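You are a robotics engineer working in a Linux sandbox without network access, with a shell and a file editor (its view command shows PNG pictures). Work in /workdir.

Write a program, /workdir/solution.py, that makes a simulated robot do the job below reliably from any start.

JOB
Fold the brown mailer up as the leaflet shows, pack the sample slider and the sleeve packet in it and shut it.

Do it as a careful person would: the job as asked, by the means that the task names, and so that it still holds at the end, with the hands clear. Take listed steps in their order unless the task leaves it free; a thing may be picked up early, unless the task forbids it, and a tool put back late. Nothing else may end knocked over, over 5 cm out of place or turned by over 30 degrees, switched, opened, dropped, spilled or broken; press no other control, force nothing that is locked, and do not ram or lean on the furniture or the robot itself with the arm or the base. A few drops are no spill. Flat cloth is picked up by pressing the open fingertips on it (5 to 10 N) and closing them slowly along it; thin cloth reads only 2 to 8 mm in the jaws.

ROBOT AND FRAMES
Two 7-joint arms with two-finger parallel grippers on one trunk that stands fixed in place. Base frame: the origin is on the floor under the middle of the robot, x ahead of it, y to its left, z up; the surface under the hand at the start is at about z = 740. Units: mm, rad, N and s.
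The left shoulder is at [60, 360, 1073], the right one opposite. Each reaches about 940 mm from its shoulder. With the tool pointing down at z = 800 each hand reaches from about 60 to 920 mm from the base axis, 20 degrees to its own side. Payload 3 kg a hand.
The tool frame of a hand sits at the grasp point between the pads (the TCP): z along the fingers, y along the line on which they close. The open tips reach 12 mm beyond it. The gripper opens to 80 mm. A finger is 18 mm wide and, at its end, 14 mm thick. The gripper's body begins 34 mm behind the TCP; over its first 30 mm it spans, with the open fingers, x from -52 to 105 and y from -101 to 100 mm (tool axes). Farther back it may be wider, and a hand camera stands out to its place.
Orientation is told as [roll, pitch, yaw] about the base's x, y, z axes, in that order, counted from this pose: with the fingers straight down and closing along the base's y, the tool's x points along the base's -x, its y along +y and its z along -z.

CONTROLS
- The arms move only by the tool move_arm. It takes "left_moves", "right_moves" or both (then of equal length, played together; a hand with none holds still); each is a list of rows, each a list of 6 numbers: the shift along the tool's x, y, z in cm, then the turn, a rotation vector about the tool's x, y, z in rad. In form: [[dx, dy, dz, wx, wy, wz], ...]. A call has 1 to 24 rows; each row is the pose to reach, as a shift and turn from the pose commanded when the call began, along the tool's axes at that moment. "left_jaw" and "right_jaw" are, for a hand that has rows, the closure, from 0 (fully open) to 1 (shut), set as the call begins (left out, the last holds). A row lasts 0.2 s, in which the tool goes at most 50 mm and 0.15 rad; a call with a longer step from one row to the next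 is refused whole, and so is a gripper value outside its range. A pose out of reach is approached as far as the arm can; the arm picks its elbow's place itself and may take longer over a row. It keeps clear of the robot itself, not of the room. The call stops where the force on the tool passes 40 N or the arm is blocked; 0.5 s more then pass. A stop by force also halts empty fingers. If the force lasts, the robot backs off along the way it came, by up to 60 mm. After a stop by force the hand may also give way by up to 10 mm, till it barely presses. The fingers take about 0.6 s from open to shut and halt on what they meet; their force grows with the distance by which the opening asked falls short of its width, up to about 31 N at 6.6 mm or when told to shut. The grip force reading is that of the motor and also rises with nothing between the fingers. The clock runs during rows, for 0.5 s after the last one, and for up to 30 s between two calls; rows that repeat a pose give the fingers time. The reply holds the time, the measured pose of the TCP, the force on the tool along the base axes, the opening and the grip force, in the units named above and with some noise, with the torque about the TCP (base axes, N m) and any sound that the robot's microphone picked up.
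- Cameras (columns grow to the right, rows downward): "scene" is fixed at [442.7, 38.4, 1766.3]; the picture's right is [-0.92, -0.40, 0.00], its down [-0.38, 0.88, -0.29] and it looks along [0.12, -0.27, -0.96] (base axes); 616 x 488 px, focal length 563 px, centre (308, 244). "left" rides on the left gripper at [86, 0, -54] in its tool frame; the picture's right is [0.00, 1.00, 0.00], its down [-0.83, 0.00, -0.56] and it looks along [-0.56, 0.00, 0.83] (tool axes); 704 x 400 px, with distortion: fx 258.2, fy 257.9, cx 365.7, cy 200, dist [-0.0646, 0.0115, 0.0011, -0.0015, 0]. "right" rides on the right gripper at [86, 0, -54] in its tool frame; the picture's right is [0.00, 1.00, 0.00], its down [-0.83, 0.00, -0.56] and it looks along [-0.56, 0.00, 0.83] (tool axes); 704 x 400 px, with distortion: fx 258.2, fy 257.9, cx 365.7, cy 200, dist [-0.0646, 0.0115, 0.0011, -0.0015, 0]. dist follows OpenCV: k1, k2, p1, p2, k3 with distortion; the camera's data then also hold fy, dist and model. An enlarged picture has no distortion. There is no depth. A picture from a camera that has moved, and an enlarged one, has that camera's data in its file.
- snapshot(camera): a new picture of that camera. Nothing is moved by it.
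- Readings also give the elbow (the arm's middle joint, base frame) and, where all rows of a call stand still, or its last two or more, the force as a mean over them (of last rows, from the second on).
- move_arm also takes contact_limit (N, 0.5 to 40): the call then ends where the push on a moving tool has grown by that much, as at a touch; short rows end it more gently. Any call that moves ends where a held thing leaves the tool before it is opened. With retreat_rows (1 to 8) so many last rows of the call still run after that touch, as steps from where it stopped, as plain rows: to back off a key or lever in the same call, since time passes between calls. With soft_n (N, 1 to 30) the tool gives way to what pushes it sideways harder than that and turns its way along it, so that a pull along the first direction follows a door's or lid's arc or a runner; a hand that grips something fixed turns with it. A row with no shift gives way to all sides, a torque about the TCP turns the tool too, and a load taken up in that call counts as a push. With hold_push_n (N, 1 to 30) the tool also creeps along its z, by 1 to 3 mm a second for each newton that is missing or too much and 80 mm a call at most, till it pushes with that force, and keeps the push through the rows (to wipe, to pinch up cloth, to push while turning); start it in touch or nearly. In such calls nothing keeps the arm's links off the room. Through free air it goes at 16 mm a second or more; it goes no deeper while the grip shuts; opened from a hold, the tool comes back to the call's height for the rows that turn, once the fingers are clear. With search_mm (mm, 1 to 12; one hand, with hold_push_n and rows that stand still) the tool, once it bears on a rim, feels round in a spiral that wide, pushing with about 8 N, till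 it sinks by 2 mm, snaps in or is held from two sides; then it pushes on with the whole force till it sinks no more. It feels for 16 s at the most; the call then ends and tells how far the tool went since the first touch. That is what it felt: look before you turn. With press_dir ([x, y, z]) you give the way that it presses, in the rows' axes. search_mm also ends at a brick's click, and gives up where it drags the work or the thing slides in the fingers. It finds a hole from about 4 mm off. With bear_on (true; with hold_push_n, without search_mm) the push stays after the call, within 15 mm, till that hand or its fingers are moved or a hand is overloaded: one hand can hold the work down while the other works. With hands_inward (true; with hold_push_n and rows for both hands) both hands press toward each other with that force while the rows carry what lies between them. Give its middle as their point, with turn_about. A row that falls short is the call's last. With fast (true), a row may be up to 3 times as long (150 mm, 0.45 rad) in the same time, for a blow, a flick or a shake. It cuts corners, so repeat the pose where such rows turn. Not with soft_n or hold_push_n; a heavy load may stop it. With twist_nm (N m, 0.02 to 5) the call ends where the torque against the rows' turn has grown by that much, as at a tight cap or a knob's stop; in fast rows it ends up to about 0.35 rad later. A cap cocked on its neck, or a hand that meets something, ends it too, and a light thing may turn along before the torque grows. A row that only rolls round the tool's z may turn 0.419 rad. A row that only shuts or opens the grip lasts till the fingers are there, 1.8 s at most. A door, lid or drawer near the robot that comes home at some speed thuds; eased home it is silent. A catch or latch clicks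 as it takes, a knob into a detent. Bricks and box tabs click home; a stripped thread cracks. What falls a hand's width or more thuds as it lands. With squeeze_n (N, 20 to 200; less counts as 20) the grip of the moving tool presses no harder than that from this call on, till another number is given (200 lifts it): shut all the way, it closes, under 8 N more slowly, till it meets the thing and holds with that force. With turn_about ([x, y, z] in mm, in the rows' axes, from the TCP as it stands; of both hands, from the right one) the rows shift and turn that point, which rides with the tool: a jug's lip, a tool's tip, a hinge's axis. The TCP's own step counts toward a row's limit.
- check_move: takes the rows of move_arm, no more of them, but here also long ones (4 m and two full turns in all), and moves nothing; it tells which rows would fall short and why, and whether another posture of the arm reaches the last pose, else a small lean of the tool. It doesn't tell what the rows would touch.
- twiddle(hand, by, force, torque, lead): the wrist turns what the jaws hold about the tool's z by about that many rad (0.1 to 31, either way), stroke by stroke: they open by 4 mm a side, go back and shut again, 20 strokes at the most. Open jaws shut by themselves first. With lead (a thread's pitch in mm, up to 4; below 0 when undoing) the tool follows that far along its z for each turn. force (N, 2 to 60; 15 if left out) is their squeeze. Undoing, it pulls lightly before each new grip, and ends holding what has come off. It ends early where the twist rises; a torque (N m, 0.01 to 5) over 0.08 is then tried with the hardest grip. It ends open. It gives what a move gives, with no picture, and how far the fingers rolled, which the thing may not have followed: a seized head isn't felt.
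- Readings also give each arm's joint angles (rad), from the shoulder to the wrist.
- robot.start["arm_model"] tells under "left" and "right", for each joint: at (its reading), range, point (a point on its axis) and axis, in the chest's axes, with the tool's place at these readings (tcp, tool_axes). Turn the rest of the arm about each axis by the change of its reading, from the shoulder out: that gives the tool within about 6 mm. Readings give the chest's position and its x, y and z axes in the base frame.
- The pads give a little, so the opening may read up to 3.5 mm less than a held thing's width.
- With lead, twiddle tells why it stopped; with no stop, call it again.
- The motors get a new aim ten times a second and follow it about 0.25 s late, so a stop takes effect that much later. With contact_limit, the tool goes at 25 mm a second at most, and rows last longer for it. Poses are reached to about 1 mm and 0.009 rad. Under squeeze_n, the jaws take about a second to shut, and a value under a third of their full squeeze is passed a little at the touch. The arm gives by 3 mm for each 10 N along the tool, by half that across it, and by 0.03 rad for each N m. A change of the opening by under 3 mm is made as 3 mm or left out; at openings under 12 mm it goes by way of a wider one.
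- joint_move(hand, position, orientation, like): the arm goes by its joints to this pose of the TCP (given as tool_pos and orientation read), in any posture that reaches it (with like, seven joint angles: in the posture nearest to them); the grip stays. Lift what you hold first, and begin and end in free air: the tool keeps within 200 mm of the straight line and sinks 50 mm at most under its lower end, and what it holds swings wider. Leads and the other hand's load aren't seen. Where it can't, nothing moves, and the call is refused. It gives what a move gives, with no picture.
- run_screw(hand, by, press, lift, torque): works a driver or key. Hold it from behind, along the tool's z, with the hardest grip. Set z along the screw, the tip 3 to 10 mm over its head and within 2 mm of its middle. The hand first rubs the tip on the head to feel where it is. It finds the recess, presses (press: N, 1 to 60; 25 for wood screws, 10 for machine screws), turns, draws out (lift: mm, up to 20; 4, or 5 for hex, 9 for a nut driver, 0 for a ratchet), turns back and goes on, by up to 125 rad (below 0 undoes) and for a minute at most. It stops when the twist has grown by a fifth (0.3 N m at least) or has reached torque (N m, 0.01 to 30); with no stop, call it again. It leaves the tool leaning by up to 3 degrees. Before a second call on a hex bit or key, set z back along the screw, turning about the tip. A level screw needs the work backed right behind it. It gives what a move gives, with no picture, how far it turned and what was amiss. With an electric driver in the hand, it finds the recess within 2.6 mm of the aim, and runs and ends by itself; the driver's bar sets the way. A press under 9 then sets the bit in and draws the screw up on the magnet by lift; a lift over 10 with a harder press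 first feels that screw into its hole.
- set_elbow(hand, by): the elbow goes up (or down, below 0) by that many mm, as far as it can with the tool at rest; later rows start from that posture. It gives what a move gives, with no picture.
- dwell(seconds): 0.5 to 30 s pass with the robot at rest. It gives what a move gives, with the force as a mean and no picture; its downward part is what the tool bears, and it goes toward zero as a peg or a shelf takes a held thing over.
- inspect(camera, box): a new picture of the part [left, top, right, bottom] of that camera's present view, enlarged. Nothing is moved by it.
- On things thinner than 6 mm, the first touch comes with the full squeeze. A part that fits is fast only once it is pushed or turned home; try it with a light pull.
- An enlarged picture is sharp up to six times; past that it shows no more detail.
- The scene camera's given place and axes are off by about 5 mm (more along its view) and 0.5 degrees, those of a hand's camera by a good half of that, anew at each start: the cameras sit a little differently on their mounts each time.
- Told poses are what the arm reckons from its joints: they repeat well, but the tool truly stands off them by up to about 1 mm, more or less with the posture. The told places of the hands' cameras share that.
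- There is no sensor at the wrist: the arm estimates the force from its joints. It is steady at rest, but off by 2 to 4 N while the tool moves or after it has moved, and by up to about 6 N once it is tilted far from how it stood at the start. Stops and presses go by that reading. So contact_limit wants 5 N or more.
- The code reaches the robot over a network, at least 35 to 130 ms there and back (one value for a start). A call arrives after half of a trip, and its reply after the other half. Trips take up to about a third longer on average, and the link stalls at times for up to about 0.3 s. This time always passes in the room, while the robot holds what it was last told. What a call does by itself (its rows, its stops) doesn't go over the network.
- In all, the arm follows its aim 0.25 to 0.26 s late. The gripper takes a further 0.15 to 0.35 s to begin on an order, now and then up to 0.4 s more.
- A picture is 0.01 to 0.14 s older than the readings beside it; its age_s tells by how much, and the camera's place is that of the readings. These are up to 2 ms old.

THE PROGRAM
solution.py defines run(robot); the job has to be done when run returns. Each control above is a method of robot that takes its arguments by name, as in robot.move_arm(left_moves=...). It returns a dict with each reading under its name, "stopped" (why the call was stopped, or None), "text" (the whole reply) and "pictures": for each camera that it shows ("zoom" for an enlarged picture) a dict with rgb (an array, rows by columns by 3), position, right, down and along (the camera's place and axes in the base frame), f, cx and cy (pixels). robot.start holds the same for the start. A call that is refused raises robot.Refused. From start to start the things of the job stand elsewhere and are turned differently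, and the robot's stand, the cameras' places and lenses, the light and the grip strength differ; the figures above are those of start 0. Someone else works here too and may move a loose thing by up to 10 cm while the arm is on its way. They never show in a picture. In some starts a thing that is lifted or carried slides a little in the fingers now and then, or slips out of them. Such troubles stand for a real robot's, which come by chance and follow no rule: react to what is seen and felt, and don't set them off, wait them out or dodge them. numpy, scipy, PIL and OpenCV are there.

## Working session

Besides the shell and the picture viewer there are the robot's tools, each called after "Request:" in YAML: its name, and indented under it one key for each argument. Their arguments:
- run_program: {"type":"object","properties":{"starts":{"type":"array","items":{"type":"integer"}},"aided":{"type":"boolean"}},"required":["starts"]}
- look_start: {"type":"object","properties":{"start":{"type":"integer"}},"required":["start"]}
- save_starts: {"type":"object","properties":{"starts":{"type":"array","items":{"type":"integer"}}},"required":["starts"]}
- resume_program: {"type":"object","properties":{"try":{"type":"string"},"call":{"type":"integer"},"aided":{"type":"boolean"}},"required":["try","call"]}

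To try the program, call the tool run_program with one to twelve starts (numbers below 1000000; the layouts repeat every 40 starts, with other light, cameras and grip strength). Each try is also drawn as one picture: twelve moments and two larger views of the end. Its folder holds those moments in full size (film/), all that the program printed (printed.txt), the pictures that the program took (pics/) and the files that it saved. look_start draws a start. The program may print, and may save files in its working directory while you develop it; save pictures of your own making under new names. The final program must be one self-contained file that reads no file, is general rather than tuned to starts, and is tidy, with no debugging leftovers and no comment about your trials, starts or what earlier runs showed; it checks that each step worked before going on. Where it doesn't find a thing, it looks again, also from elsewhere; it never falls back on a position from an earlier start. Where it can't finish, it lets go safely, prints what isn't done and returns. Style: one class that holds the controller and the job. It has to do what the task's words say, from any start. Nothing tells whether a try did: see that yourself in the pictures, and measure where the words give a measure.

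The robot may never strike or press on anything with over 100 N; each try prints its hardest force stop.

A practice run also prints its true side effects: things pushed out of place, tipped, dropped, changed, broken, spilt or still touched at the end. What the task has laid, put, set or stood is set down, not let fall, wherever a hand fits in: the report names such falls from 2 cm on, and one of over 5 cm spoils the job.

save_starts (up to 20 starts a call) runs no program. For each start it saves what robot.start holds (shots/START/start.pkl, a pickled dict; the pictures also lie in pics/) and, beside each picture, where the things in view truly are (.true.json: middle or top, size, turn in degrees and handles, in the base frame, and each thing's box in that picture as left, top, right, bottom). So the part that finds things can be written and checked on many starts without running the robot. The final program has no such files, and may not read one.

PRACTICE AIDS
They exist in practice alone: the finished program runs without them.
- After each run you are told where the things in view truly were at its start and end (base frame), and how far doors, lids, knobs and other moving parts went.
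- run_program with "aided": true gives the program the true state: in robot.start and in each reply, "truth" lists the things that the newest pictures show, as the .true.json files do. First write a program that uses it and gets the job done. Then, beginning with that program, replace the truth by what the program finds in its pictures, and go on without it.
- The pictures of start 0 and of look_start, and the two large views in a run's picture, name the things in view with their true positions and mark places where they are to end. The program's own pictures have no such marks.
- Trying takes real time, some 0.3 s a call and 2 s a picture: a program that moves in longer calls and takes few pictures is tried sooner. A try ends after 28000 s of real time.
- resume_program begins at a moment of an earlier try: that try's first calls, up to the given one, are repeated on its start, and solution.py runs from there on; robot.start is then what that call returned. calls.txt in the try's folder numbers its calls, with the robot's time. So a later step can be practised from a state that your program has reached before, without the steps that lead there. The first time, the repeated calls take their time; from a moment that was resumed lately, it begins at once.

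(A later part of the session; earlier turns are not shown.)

```bash
cd /workdir; ls; ls dev runs; wc -l dev/*.py; cat dev/lib.py
```

```text
dev
pics
runs
shots
solution.py
start0
dev:
arm.py
e1.py
e10.py
e11.py
e2.py
e3.py
e4.py
e5.py
e6.py
e7.py
e8.py
e9.py
last.sh
lib.py
mk.sh
rect.py
rep.py
st.py
t.sh

runs:
003_start2
004_start2
005_start3
006_start3
007_start3
008_start3
009_start3
010_start3
011_start3
012_start3
013_start3
014_start3
015_start3
016_start3
017_start3
018_start3
019_start3
020_start3
021_start3
022_start6
023_start6
024_start6
025_start6
026_start6
027_start6
028_start6
029_start6
030_start6
031_start6
032_start6
033_start6
034_start6
035_start6
036_start6
037_start6
038_start6
039_start6
040_start6
041_start6
   17 dev/arm.py
   16 dev/e1.py
    5 dev/e10.py
    3 dev/e11.py
   32 dev/e2.py
   16 dev/e3.py
    5 dev/e4.py
    3 dev/e5.py
    4 dev/e6.py
    4 dev/e7.py
    2 dev/e8.py
   11 dev/e9.py
   95 dev/lib.py
   22 dev/rect.py
  147 dev/rep.py
  220 dev/st.py
  602 total
import numpy as np, json, cv2, time
from PIL import Image
from scipy.spatial.transform import Rotation as Rot
R0=np.diag([-1.,1.,-1.])
def rpy2R(o): return Rot.from_euler('xyz',o).as_matrix()@R0
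def R2rpy(R): return Rot.from_matrix(R@R0).as_euler('xyz')
def rot(axis,deg):
    a={'x':[1,0,0],'y':[0,1,0],'z':[0,0,1]}.get(axis,None) if isinstance(axis,str) else axis
    a=np.array(a,float); return Rot.from_rotvec(a/np.linalg.norm(a)*np.radians(deg)).as_matrix()
def frame(z,x):
    z=np.array(z,float);z/=np.linalg.norm(z);x=np.array(x,float);x-=z*(x@z);x/=np.linalg.norm(x)
    return np.column_stack([x,np.cross(z,x),z])
def project(pic,P):
    P=np.atleast_2d(P)-pic['position']
    v=np.stack([P@pic['right'],P@pic['down'],P@pic['along']],1)
    x,y=v[:,0]/v[:,2],v[:,1]/v[:,2]
    if pic.get('dist') is not None:
        k1,k2,p1,p2,k3=pic['dist'];r2=x*x+y*y;g=1+k1*r2+k2*r2**2+k3*r2**3
        x,y=x*g+2*p1*x*y+p2*(r2+2*x*x),y*g+p1*(r2+2*y*y)+2*p2*x*y
    return np.stack([pic['cx']+pic['f']*x,pic['cy']+pic.get('fy',pic['f'])*y],1)
def loadpic(path):
    d=json.load(open(path[:-4]+'.json'))
    for k in ('position','right','down','along'): d[k]=np.array(d[k])
    d['rgb']=np.array(Image.open(path).convert('RGB'));return d
class Ctl:
    def __init__(s,robot):
        s.r=robot;s.strict=True;s.last=robot.start;s.cmd={};s.truth={};s.seen={};s.take(robot.start)
        for h in('left','right'): s.sync(h)
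    def take(s,r):
        if 'left_tool_pos' in r: s.last=r
        if 'left_elbow' in r: open('log.txt','a').write(json.dumps({k:r[k] for k in r if k.startswith(('left_','right_','time'))})+'\n')
        for t in r.get('truth') or []:
            s.truth[t['name'].replace('brown mailer ','')]=dict(t,at=s.last['time'])
        return r
    def pose(s,h): return np.array(s.last[h+'_tool_pos'],float),rpy2R(s.last[h+'_orientation'])
    def sync(s,h): s.cmd[h]=s.pose(h)
    def force(s,h): return np.array(s.last[h+'_wrist_force'])
    def jm(s,h,p,R,**k):
        k.setdefault('like',[0.35,-0.1,0.1,2.5,0.2,0.8,-0.7])
        s.take(s.r.joint_move(hand=h,position=[float(a) for a in p],orientation=[float(a) for a in R2rpy(R)],**k));s.cmd[h]=(np.array(p,float),R)
        assert not s.last['stopped'],s.last['stopped']
    def go(s,paths,step=40,astep=0.13,jaws={},hold=0,**kw):
        "paths: hand -> list of (p,R); equal lengths"
        hs=list(paths);n=len(paths[hs[0]]);rows={h:[] for h in hs};prev={h:s.cmd[h] for h in hs}
        for i in range(n):
            m=1
            for h in hs:
                p,R=paths[h][i];p0,Ra=prev[h]
                m=max(m,int(np.ceil(np.linalg.norm(p-p0)/step-1e-6)),int(np.ceil(Rot.from_matrix(Ra.T@R).magnitude()/astep-1e-6)))
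            for h in hs:
                p,R=paths[h][i];p=np.array(p,float);p0,Ra=prev[h];w=Rot.from_matrix(Ra.T@R).as_rotvec()
                for j in range(1,m+1): rows[h].append((p0+(p-p0)*j/m,Ra@Rot.from_rotvec(w*j/m).as_matrix()))
                prev[h]=(p,R)
        for h in hs: rows[h]+= [rows[h][-1]]*hold
        N=len(rows[hs[0]])
        for a in range(0,N,24):
            args=dict(kw)
            for h in hs:
                p0,Ra=s.cmd[h]
                args[h+'_moves']=[[float(v) for v in np.r_[Ra.T@(p-p0)/10,Rot.from_matrix(Ra.T@R).as_rotvec()]] for p,R in rows[h][a:a+24]]
                if h in jaws and a==0: args[h+'_jaw']=jaws[h]
            r=s.take(s.r.move_arm(**args))
            notes=[l for l in r['text'].split('\n') if l and not l.startswith(('left_','right_','time','chest','left joints','right joints','stops so far'))]
            if notes: print('  NOTE',[n.replace('(the readings are from after the stop); the commanded pose is now the measured one','').replace('the force on the tool passed its limit ','') for n in notes])
            if r['stopped'] and s.strict: raise RuntimeError('stopped')
            if r['stopped']:
                for h in ('left','right'): s.sync(h)
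                return r
            for h in hs: s.cmd[h]=rows[h][a:a+24][-1]
            if any('short' in l for l in notes):
                for h in hs: s.sync(h)
                return r
        return r
    def show(s,tag='',parts=()):
        l=s.last
        print(tag,'t=%.1f'%l['time'],*['%s %s e%s F%s g%.0f'%(h[0].upper(),np.round(s.B(s.pose(h)[0]),1).tolist(),np.round(s.Rb.T@(s.pose(h)[0]-s.cmd[h][0]),1).tolist(),np.round(s.Rb.T@s.force(h),1).tolist(),l[h+'_finger_gap']) for h in('left','right')],{k:(s.truth[k]['now'] if s.truth[k]['at']==l['time'] else '?') for k in parts if k in s.truth})
    def setbox(s):
        t=s.truth['brown mailer'];s.pb=np.array(t['centre'][:2]+[740.]);s.Rb=rot('z',t['yaw'])
    def W(s,p): return s.pb+s.Rb@np.array(p,float)
    def B(s,p): return s.Rb.T@(p-s.pb)
    def P(s,p,R): return (s.W(p),s.Rb@R)
    def mv(s,h,p,R=None,**k):
        R=s.cmd[h][1] if R is None else s.Rb@R
        return s.go({h:[(s.W(p),R)]},**k)
    def tr(s,parts):
        s.take(s.r.dwell(seconds=0.5));return {k:s.truth[k]['now'] for k in parts if k in s.truth}
    def note(s,tag,parts=None):
        l=s.last;A={k:v['now'] for k,v in s.truth.items() if 'now' in v and v['at']==l['time'] and (abs(v['now']-s.seen.get(k,0))>1.5 if parts is None else any(p in k for p in parts))}
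        s.seen.update(A)
        sh=lambda k:k.replace('right ','R.').replace('left ','L.').replace(' wall','').replace(' flap','').replace('lid w','w')
        t=s.truth['brown mailer']
        print(f"[{tag}] t={l['time']:.0f} box={np.round(s.B(np.array(t['centre'])),1).tolist()},{t['yaw']:.1f}",*['%s F%s g%.0f'%(h[0].upper(),np.round(s.Rb.T@s.force(h)).astype(int).tolist(),l[h+'_finger_gap'])+(' e%.0f'%l[h+'_elbow'][1] if h+'_elbow' in l else '') for h in('left','right')],' '.join(f'{sh(k)}={v:.0f}' for k,v in A.items()))
        if type(s.r).__name__=='Rep': print('      ',s.r.contacts())
    def view(s,*a,**k):
        if type(s.r).__name__=='Rep': s.r.view(*a,**k)
```

```bash
cd /workdir; cat dev/st.py; cat dev/mk.sh dev/t.sh dev/last.sh; for f in dev/e8.py dev/e10.py dev/e11.py dev/e7.py; do echo "--- $f"; cat $f; done
```

```text
def D(a): return np.radians(a)
def cs(a): return np.cos(D(a)),np.sin(D(a))
def V(*a): return np.array(a,float)
HN={1:'right',-1:'left'}
def mirror(s,p,R):
    M=np.diag([s,1.,1.]);return M@np.array(p,float),M@R@np.diag([1.,s,1.])
def path(c,s,poses,jaw=None,**k):
    "poses are given for the right hand, in the box frame"
    h=HN[s];return c.go({h:[c.P(*mirror(s,p,R)) for p,R in poses]},jaws={} if jaw is None else {h:jaw},**k)
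def station(c,s):
    h=HN[s];p,R=c.cmd[h];st=V(max(c.pb[0],430),c.pb[1]-290*s,960)
    if np.linalg.norm(p-st)>1: c.go({h:[(V(p[0],p[1],max(p[2],850)),R),(st,R)]})
    return st
def jump(c,s,p,R,**k):
    "by way of a station high up at the side, where the arm takes a good posture"
    st=station(c,s);c.jm(HN[s],st,c.P(*mirror(s,p,R))[1],**k);path(c,s,[(V(p[0],p[1],max(p[2],110)),R),(p,R)])
DOWN=frame([0,0,-1],[1,0,0])          # closing along box y, camera outward
def lean(a): return rot('y',a)@DOWN   # wrist leans outward
def wallgrip(th,psi,x=55,r=52,beta=0,dz=0,comp=0):
    "hand on the front wall while the floor stands at th about the back crease"
    ct,st=cs(th);cp,sp=cs(psi)
    q=V(x,54-(108-comp)*ct-r*cp,1.5+dz+(108-comp)*st+r*sp)
    return q,rot('x',90-psi)@lean(beta)
def drop(R):
    "how far the closed fingertips reach below the TCP"
    return abs(R[2,0])*8.9+abs(R[2,1])*13+abs(R[2,2])*12.3
def press(c,s,p,R,n=12,half=13):
    "bear down on the card at p"
    h=HN[s];p=V(*p)+V(0,0,abs(R[2,0])*8.9+abs(R[2,1])*half+abs(R[2,2])*12.3)
    path(c,s,[(p+V(0,0,12),R)]);path(c,s,[(p+V(0,0,3),R)],step=5)
    path(c,s,[(p-V(0,0,n/2.8),R)],step=1.2)
def jaw(c,s,v): c.go({HN[s]:[c.cmd[HN[s]]]},jaws={HN[s]:v})
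U0=frame([0,0,-1],[0,-1,0])           # closing along box x, camera to the front
def tip(p,R,y): return V(*p)-R@V(0,y,8),R
def grip(th=0,psi=90,comp=0,dz=0): return wallgrip(th,psi,70,50,5,dz,comp)
def backfold(c):
    def edge(a,r=62.3):
        ca,sa=cs(a);k=np.clip((a-36)/36,0,1);R=rot('x',30*(1-k))@lean(20*k-15)
        return V(70,-54-r*ca-1.5*sa,1.5+r*sa-1.5*ca)-R@V(0,40,-3-4*k),R
    H=rot('x',.4)@lean(20);jump(c,-1,V(35,58,80),H);jump(c,1,edge(0,75)[0]+V(0,0,70),edge(0)[1],like=[.5,.6,0,2.5,-1.5,.9,.7])
    jaw(c,-1,0);jaw(c,1,0);press(c,-1,(35,58,3),H,22,half=53)
    path(c,1,[edge(0,75),edge(-8,75),edge(-8)],step=20);c.note('at')
    trace(c,1,[edge(a) for a in range(0,73,6)],'lifted',step=8)
    path(c,1,[grip()],jaw=.5,step=8);path(c,1,[grip()],jaw=1,hold=4);c.note('pinch');c.view(90,5,tag='pinch');assert c.last['right_finger_gap']>1.5
    path(c,-1,[(V(35,58,35),H),(V(60,200,45),lean(30))],jaw=0.75);press(c,-1,(60,200,3),lean(30),15)
    path(c,1,[grip(t,max(90,t-8),comp=min(1,t/15)) for t in range(8,113,8)]);c.note('112');c.view(90,5,tag='112')
    path(c,-1,[(V(60,200,22),lean(30)),(V(70,222,30),lean(30)),(V(250,222,110),lean(30))])
    path(c,1,[grip(t,max(90,t-8),comp=1) for t in range(118,143,6)]);c.note('145');c.view(90,5,tag='145')
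    c.take(c.r.dwell(seconds=9))
    path(c,1,[grip(t,max(90,t-8),comp=0) for t in list(range(140,0,-10))]+[grip()]);bear(c,1);c.note('back');c.view(90,5,tag='back');c.setbox()
def ok(c,**k):
    for n,v in k.items(): assert c.truth[n.replace('_',' ')]['now']>v,n
def trace(c,s,poses,tag,**k):
    if type(c.r).__name__!='Rep' or tag not in TRACE: path(c,s,poses,**k);return c.note(tag)
    for i,p in enumerate(poses): path(c,s,[p],**k);c.note(tag+str(i));c.view(VIEW[0]*s,VIEW[1],tag=tag+str(i),span=VIEW[2])
import os
BIAS=float(os.environ.get('BIAS',3))
TRACE=os.environ.get('TRACE','').split();VIEW=eval(os.environ.get('VIEW','(60,50,400)'))
def bear(c,s,n=10):
    "lower the hand until it bears on the work with about n newtons"
    h=HN[s]
    for _ in range(5):
        p,R=c.cmd[h];e=(c.pose(h)[0]-p)[2]*2.8
        if abs(e-n)<2.5: break
        c.go({h:[(p-V(0,0,min(4,(n-e)/2.8)),R)]},step=1.3)
def ears(c,s):
    g=lambda x,y,z=32:tip((x,y,z),U0,46.5)
    jump(c,s,*g(165,-80,100));jaw(c,s,0)
    trace(c,s,[g(165,-80),g(126,-75),g(124,-50),g(114,-33),g(98,-24),g(78,-20),g(60,-21),g(50,-26)],'f',step=10)
    c.take(c.r.dwell(seconds=3))
    trace(c,s,[g(60,-21),g(78,-20),g(98,-22),g(125,-22),g(190,-22,90)],'f-off',step=15)
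    f=lambda x,y,z=28:tip((x,y,z),lean(38),-21.5)
    path(c,s,[f(190,88,90)],jaw=1-30/80)
    trace(c,s,[f(170,88),f(126,88),f(126,60),f(120,40),f(111,20),f(140,30),f(180,40)],'b1',step=12)
    F=rot('x',22)@U0
    g=lambda x,y,z=33:tip((x,y,z),F,46.5)
    path(c,s,[f(200,30,80),g(175,30,70)],jaw=0)
    trace(c,s,[g(158,30),g(155,60),g(138,58),g(124,40),g(106,24),g(92,20),g(78,22),g(62,30),g(52,38)],'b2',step=10)
    c.take(c.r.dwell(seconds=3))
    trace(c,s,[g(62,30),g(78,22),g(102,18),g(125,18),g(190,20,90)],'b2-off',step=15)
def deep(psi): return wallgrip(0,psi,76,29.5,0)
def swap(c,s,pose):
    "hand s takes over the front wall"
    p,R=pose;jump(c,s,p+V(15,0,80),R);jaw(c,s,0.8)
    path(c,s,[(p+V(0,0,55),R),pose],step=15);path(c,s,[pose],jaw=1,hold=4);c.note('both')
    p,R=held(c,-s);jaw(c,-s,0.8);path(c,-s,[(p+V(0,0,60),R),(p+V(150,0,110),R)]);bear(c,s);c.note('swapped')
def pitch(c,s,a,**k):
    "turn the held front wall inward by a degrees"
    base=held(c,s);n=int(np.ceil(abs(a)/4));path(c,s,[turned(base,'x',-a*i/n,(0,-54,0)) for i in range(1,n+1)],**k)
def held(c,s): return mirror(s,c.B(c.cmd[HN[s]][0]),c.Rb.T@c.cmd[HN[s]][1])
def turned(pose,axis,a,o):
    p,R=pose;Q=rot(axis,a);return V(*o)+Q@(p-V(*o)),Q@R
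def upright(c,s):
    "pull the lid forward by its wing so that the back wall stands"
    f=lambda x,y,z=84:tip((x,y,z),rot('y',72)@frame([0,0,-1],[-1,0,0]),40)
    jump(c,s,*f(190,105));jaw(c,s,0)
    trace(c,s,[f(107,105),f(107,43)],'upright',step=12)
    pitch(c,-s,7.5);c.note('clamped')
    trace(c,s,[f(107,75),f(122,100,110),f(122,145,115),f(122,120,115),f(190,120,115)],'let go',step=15)
def rolled(a,pose):
    p,R=pose;Q=rot('y',a);o=V(93.3,0,0);return o+Q@(p-o),Q@R
def L(x,z,t,g): R=rot('y',t)@U0;return V(x,0,z)-R@V(0,-g/2,12.3),R
def side(c,s):
    H=HN[-s];base=mirror(-s,c.B(c.pose(H)[0]),R0)[0],held(c,-s)[1]
    jump(c,s,*L(260,80,40,80));jaw(c,s,0)
    path(c,-s,[base]+[rolled(a,base) for a in (2,4,6,8)]);c.note('rolled')
    trace(c,s,[L(250,16,40,80),L(205,16,40,80)],'under',step=15)
    path(c,-s,[rolled(a,base) for a in (6,4,2,0)]);bear(c,-s,12);c.note('down')
    arc=lambda a,r:L(93.3+r*cs(a)[0]+2*cs(a)[1],1.5+r*cs(a)[1]-2*cs(a)[0],40,80)
    trace(c,s,[arc(a,110) for a in (20,35,50,65,80,95)],'lift',step=15)
    c.take(c.r.dwell(seconds=2))
    trace(c,s,[arc(75,110),arc(55,112),L(185,130,40,80),L(230,130,40,80)],'loose',step=20)
def rollover(c,s,ease=True):
    G=42;path(c,s,[L(240,130,40,80)])
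    path(c,s,[L(240,50,55,G)],jaw=1-G/80,hold=3)
    trace(c,s,[L(190,40,55,G),L(150,40,55,G),L(120,40,55,G),L(96,40,55,G),L(95.5,40,40,G),L(95.5,40,25,G),L(95.5,40,12,G),L(95.5,36,0,G),L(95.5,23,0,G)],'roll',step=10,astep=0.08)
    for g in (32,22,12):
        path(c,s,[L(95.5,23,0,g)],jaw=1-g/80,hold=3);c.note('g%d'%g)
    path(c,s,[L(95,23,0,9.8)],jaw=1,hold=4);c.note('shut')
    if ease: pitch(c,-s,-3)
    path(c,s,[L(95,23,0,9.8)],jaw=1-8.5/80,hold=5)
    path(c,s,[L(95,14,0,9.8)],step=1.3);c.note('pressed')
    path(c,s,[L(95,23,0,9.8)],step=4)
    jaw(c,s,0.7);c.note('opened');path(c,s,[L(95,100,0,9.8),L(200,130,0,9.8)]);c.note('left it')
def take(c,s,pose):
    "grip the front wall, coming down in front of the tuck"
    p,R=pose;jump(c,s,p+V(0,-30,70),R);jaw(c,s,0)
    path(c,s,[(p+V(0,-30,0),R),pose],step=15);path(c,s,[pose],jaw=1,hold=5);bear(c,s);c.note('taken')
def leave(c,s):
    p,R=held(c,s);path(c,s,[(p,R)],jaw=0,hold=3);path(c,s,[(p+V(0,-30,4),R),(p+V(0,-30,70),R)],step=20)
    station(c,s)
def tuck(c,s):
    R=lean(45);f=lambda y,z,x=45:(V(x,y,z),R)
    jump(c,s,*f(95,215,200));jaw(c,s,1)
    trace(c,s,[f(95,208),f(60,206),f(35,200),f(15,190),f(2,178),f(0,170)],'tuck',step=10)
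    c.take(c.r.dwell(seconds=1))
    trace(c,s,[f(10,200),f(30,235),f(30,235,200)],'tuck off',step=15)
def wing(c,s):
    R=rot('y',80)@frame([0,0,-1],[-1,0,0])
    f=lambda x,y,g=48:(V(x,y,124)-R@V(0,-g/2,12.3),R)
    jump(c,s,*f(190,90));jaw(c,s,1-48/80)
    trace(c,s,[f(120,90),f(118,50),f(104,32),f(84,24),f(64,23),f(50,32),f(47,36)],'wing',step=10)
    path(c,s,[f(47,60-WG,WG)],jaw=1-WG/80,hold=3);c.note('wing pinched');c.view(20*s,70,tag='pinched',span=400)
    c.take(c.r.dwell(seconds=2.5))
    path(c,s,[f(47,36)],jaw=1-48/80,hold=2)
    trace(c,s,[f(64,23),f(100,23),f(190,23)],'wing off',step=15)
WG=float(os.environ.get('WG',17))
def swing(c,s):
    "turn the box so that its lid faces the other hand"
    bear(c,s,3);base=held(c,s);path(c,s,[turned(base,'z',a,(0,0,0)) for a in range(6,91,6)]);c.setbox();c.note('swung')
def shut(c,s):
    B=rot('x',-46)@frame([0,0,-1],[0,1,0]);b=lambda y,z=60:(V(0,y,z),B)
    jump(c,-s,*b(110,90));jaw(c,-s,0);path(c,-s,[b(90),b(71.5)],step=8)
    def on(l,t,d=32):
        (cl,sl),(ca,sa)=cs(l),cs(l+t);q=V(0,54-104.5*sl-d*sa+1.5*ca,64.5+104.5*cl+d*ca+1.5*sa)
        return q+V(0,8.9*np.clip(ca*3,-1,1),12.3),U0
    p,R=on(0,50);jump(c,s,p+V(0,0,30),R);jaw(c,s,1-60/80)
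    trace(c,s,[on(*a) for a in((0,50),(3,65),(7,80),(12,95),(22,108),(35,116),(48,118),(58,116),(68,112))],'shut',step=8)
    trace(c,s,[(V(0,-66,z),U0) for z in(80,60,45,36,31)],'down',step=5)
    c.take(c.r.dwell(seconds=8))
    trace(c,s,[(V(0,-70,z),U0) for z in(40,100)],'up',step=10)
    c.take(c.r.dwell(seconds=8));c.note('end',['lid','tuck'])
def table_edge(p):
    xs=np.arange(230,520,2.);ys=np.arange(-450,450,5.)
    X,Y=np.meshgrid(xs,ys,indexing='ij');uv=project(p,np.c_[X.ravel(),Y.ravel(),np.full(X.size,740)]).astype(np.float32)
    im=cv2.remap(p['rgb'],uv[:,0].reshape(X.shape),uv[:,1].reshape(X.shape),cv2.INTER_LINEAR).astype(float).mean(2)+1
    g=np.clip(np.log(im[4:]/im[:-4]),-.5,.5).mean(1);return xs[2+g.argmax()]
def park(c):
    c.jm('left',V(350,600,1100),R0);c.jm('right',V(350,-600,1100),R0)
def drag(c,goal):
    c.setbox();yaw=c.truth['brown mailer']['yaw'];d=(-90-yaw+180)%360-180
    a=c.pb+V(0,0,11.5);b=V(*goal,751.5)
    c.jm('right',a+V(0,0,100),rot('z',-d/2)@R0)
    c.go({'right':[(a+V(0,0,10),rot('z',-d/2)@R0)]},jaws={'right':0});c.go({'right':[(a,rot('z',-d/2)@R0)]},step=3);c.note('press')
    c.go({'right':[(b,rot('z',d/2)@R0)]},step=10,astep=0.06);c.note('dragged')
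    c.go({'right':[(b+V(0,0,150),rot('z',d/2)@R0)]});c.setbox();print(c.pb,c.truth['brown mailer']['yaw'])
def wrap(a): return (a+180)%360-180
def touch(c,spots,R=R0,top=755.3):
    "press both closed hands down on the given spots; returns measured heights"
    c.go({h:[(V(*p,top+8),R)] for h,p in spots.items()},jaws={h:1 for h in spots})
    c.go({h:[(V(*p,top-3.5),R)] for h,p in spots.items()},step=4,hold=1)
    z={h:c.pose(h)[0][2] for h in spots};print('touch',z,[c.force(h).tolist() for h in spots])
    c.go({h:[(V(*p,top+12),R)] for h,p in spots.items()});return z
def notch(p,yaw,sx,sy,gap):
    Rz=rot('z',yaw);half=lambda n:8.9*abs(n[0])+13*abs(n[1])
    return (V(*p,0)+Rz@V(sx*(139.6+gap+half(Rz[:,0])),sy*(55.5+gap+half(Rz[:,1])),0))[:2]
def cage(c,goal,turn):
    for _ in range(4):
        c.setbox();p0=c.pb[:2];y0=c.truth['brown mailer']['yaw']
        left=wrap(-90-y0)
        if abs(left)>100 and left*turn<0: left+=360*turn
        if abs(left)<2 and np.linalg.norm(p0-goal)<5: return
        best=None
        for sx in(1,-1):
            for sy in(1,-1):
                lam=wrap(y0+np.degrees(np.arctan2(sy*66,sx*150))+90)
                if abs(lam)>78: continue
                d=np.clip(lam+left,-78,78)-lam
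                k=(round(abs(left-d)),max(abs(lam),abs(lam+d)))
                if best is None or k<best[0]: best=(k,sx,sy,d)
        _,sx,sy,d=best;p1=p0+(goal-p0)*(d/left if abs(left)>20 else 1);print('stroke',sx,sy,d,p1)
        S={'right':(sx,sy),'left':(-sx,-sy)}
        on={h:c.W([s[0]*145,0,0])[:2] for h,s in S.items()}
        out={h:notch(p0,y0,*s,12) for h,s in S.items()}
        on={h:(c.W([s[0]*120,0,0])[:2]) for h,s in S.items()}
        c.go({h:[(V(p0[0],p0[1]+(250 if h=='left' else -250),880),R0),(V(*out[h],860),R0)] for h in S})
        z={h:752.3 for h in S}
        c.go({h:[(V(*out[h],762),R0)] for h in S},jaws={h:1 for h in S})
        dz={h:1.3 for h in S}
        def to(pts,**k):
            r=c.go({h:[(V(*q[h],z[h]+dz[h]),R0) for q in pts] for h in S},**k)
            e={h:c.pose(h)[0][2]-z[h] for h in S};print(' %.1f/%.1f'%tuple(e.values()),end='')
            for h in S: dz[h]+=0.8*(1.3-e[h])
        to([out]);to([out])
        to([{h:notch(p0,y0,*s,1) for h,s in S.items()}],step=4)
        n=int(np.ceil((abs(D(d))*165+np.linalg.norm(p1-p0))/40))
        for i in range(n):
            to([{h:notch(p0+(p1-p0)*t,y0+d*t,*s,1) for h,s in S.items()} for t in (i+np.arange(1,5)/4)/n])
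        c.go({h:[(V(*notch(p1,y0+d,*s,5),765),R0),(V(*notch(p1,y0+d,*s,5),860),R0)] for h,s in S.items()})
        t=c.truth['brown mailer'];print('\nerr',np.array(t['centre'][:2])-p1,wrap(t['yaw']-y0-d))
#!/bin/bash
cat /workdir/dev/lib.py "$@" > /workdir/solution.py
#!/bin/bash
# run an experiment on the local replica; REP holds its arguments
cd /workdir/dev; (cat lib.py "$@"; echo "
if __name__=='__main__':
    from rep import Rep,K
    r=Rep($REP);t0=time.time();run(r);print('real %.0f s'%(time.time()-t0))
    if r.film: r.sheet()") > /tmp/t$$.py; PYTHONPATH=/workdir/dev:$PYTHONPATH python /tmp/t$$.py; rm /tmp/t$$.py
#!/bin/bash
d=$(ls -d /workdir/runs/* | sort -V | tail -1); echo $d; date; cat $d/printed.txt
--- dev/e8.py
def run(robot):
    c=Ctl(robot);c.setbox();ears(c,-1);pitch(c,1,-5);swap(c,-1,deep(85));ears(c,1);upright(c,1);side(c,1);rollover(c,1)
--- dev/e10.py
def run(robot):
    if type(robot).__name__=='Rep': robot.load('/tmp/s3.pkl')
    c=Ctl(robot);c.cmd=dict(robot.cmd);c.setbox();take(c,1,wallgrip(0,90,66,50,15));tuck(c,-1);wing(c,-1);station(c,-1);leave(c,1)
    c.setbox();take(c,-1,wallgrip(0,90,25,50,0));wing(c,1);station(c,1);swing(c,-1);leave(c,-1)
    if type(robot).__name__=='Rep': robot.save('/tmp/s4.pkl')
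--- dev/e11.py
def run(robot):
    if type(robot).__name__=='Rep': robot.load('/tmp/s4.pkl')
    c=Ctl(robot);c.cmd=dict(robot.cmd);c.setbox();shut(c,-1)
--- dev/e7.py
def run(robot):
    if type(robot).__name__=='Rep': robot.load('/tmp/s2.pkl')
    c=Ctl(robot);c.cmd=dict(robot.cmd);c.setbox();upright(c,1);side(c,1);rollover(c,1);swap(c,1,grip());side(c,-1);rollover(c,-1,False);leave(c,1)
    if type(robot).__name__=='Rep': robot.save('/tmp/s3.pkl')
```

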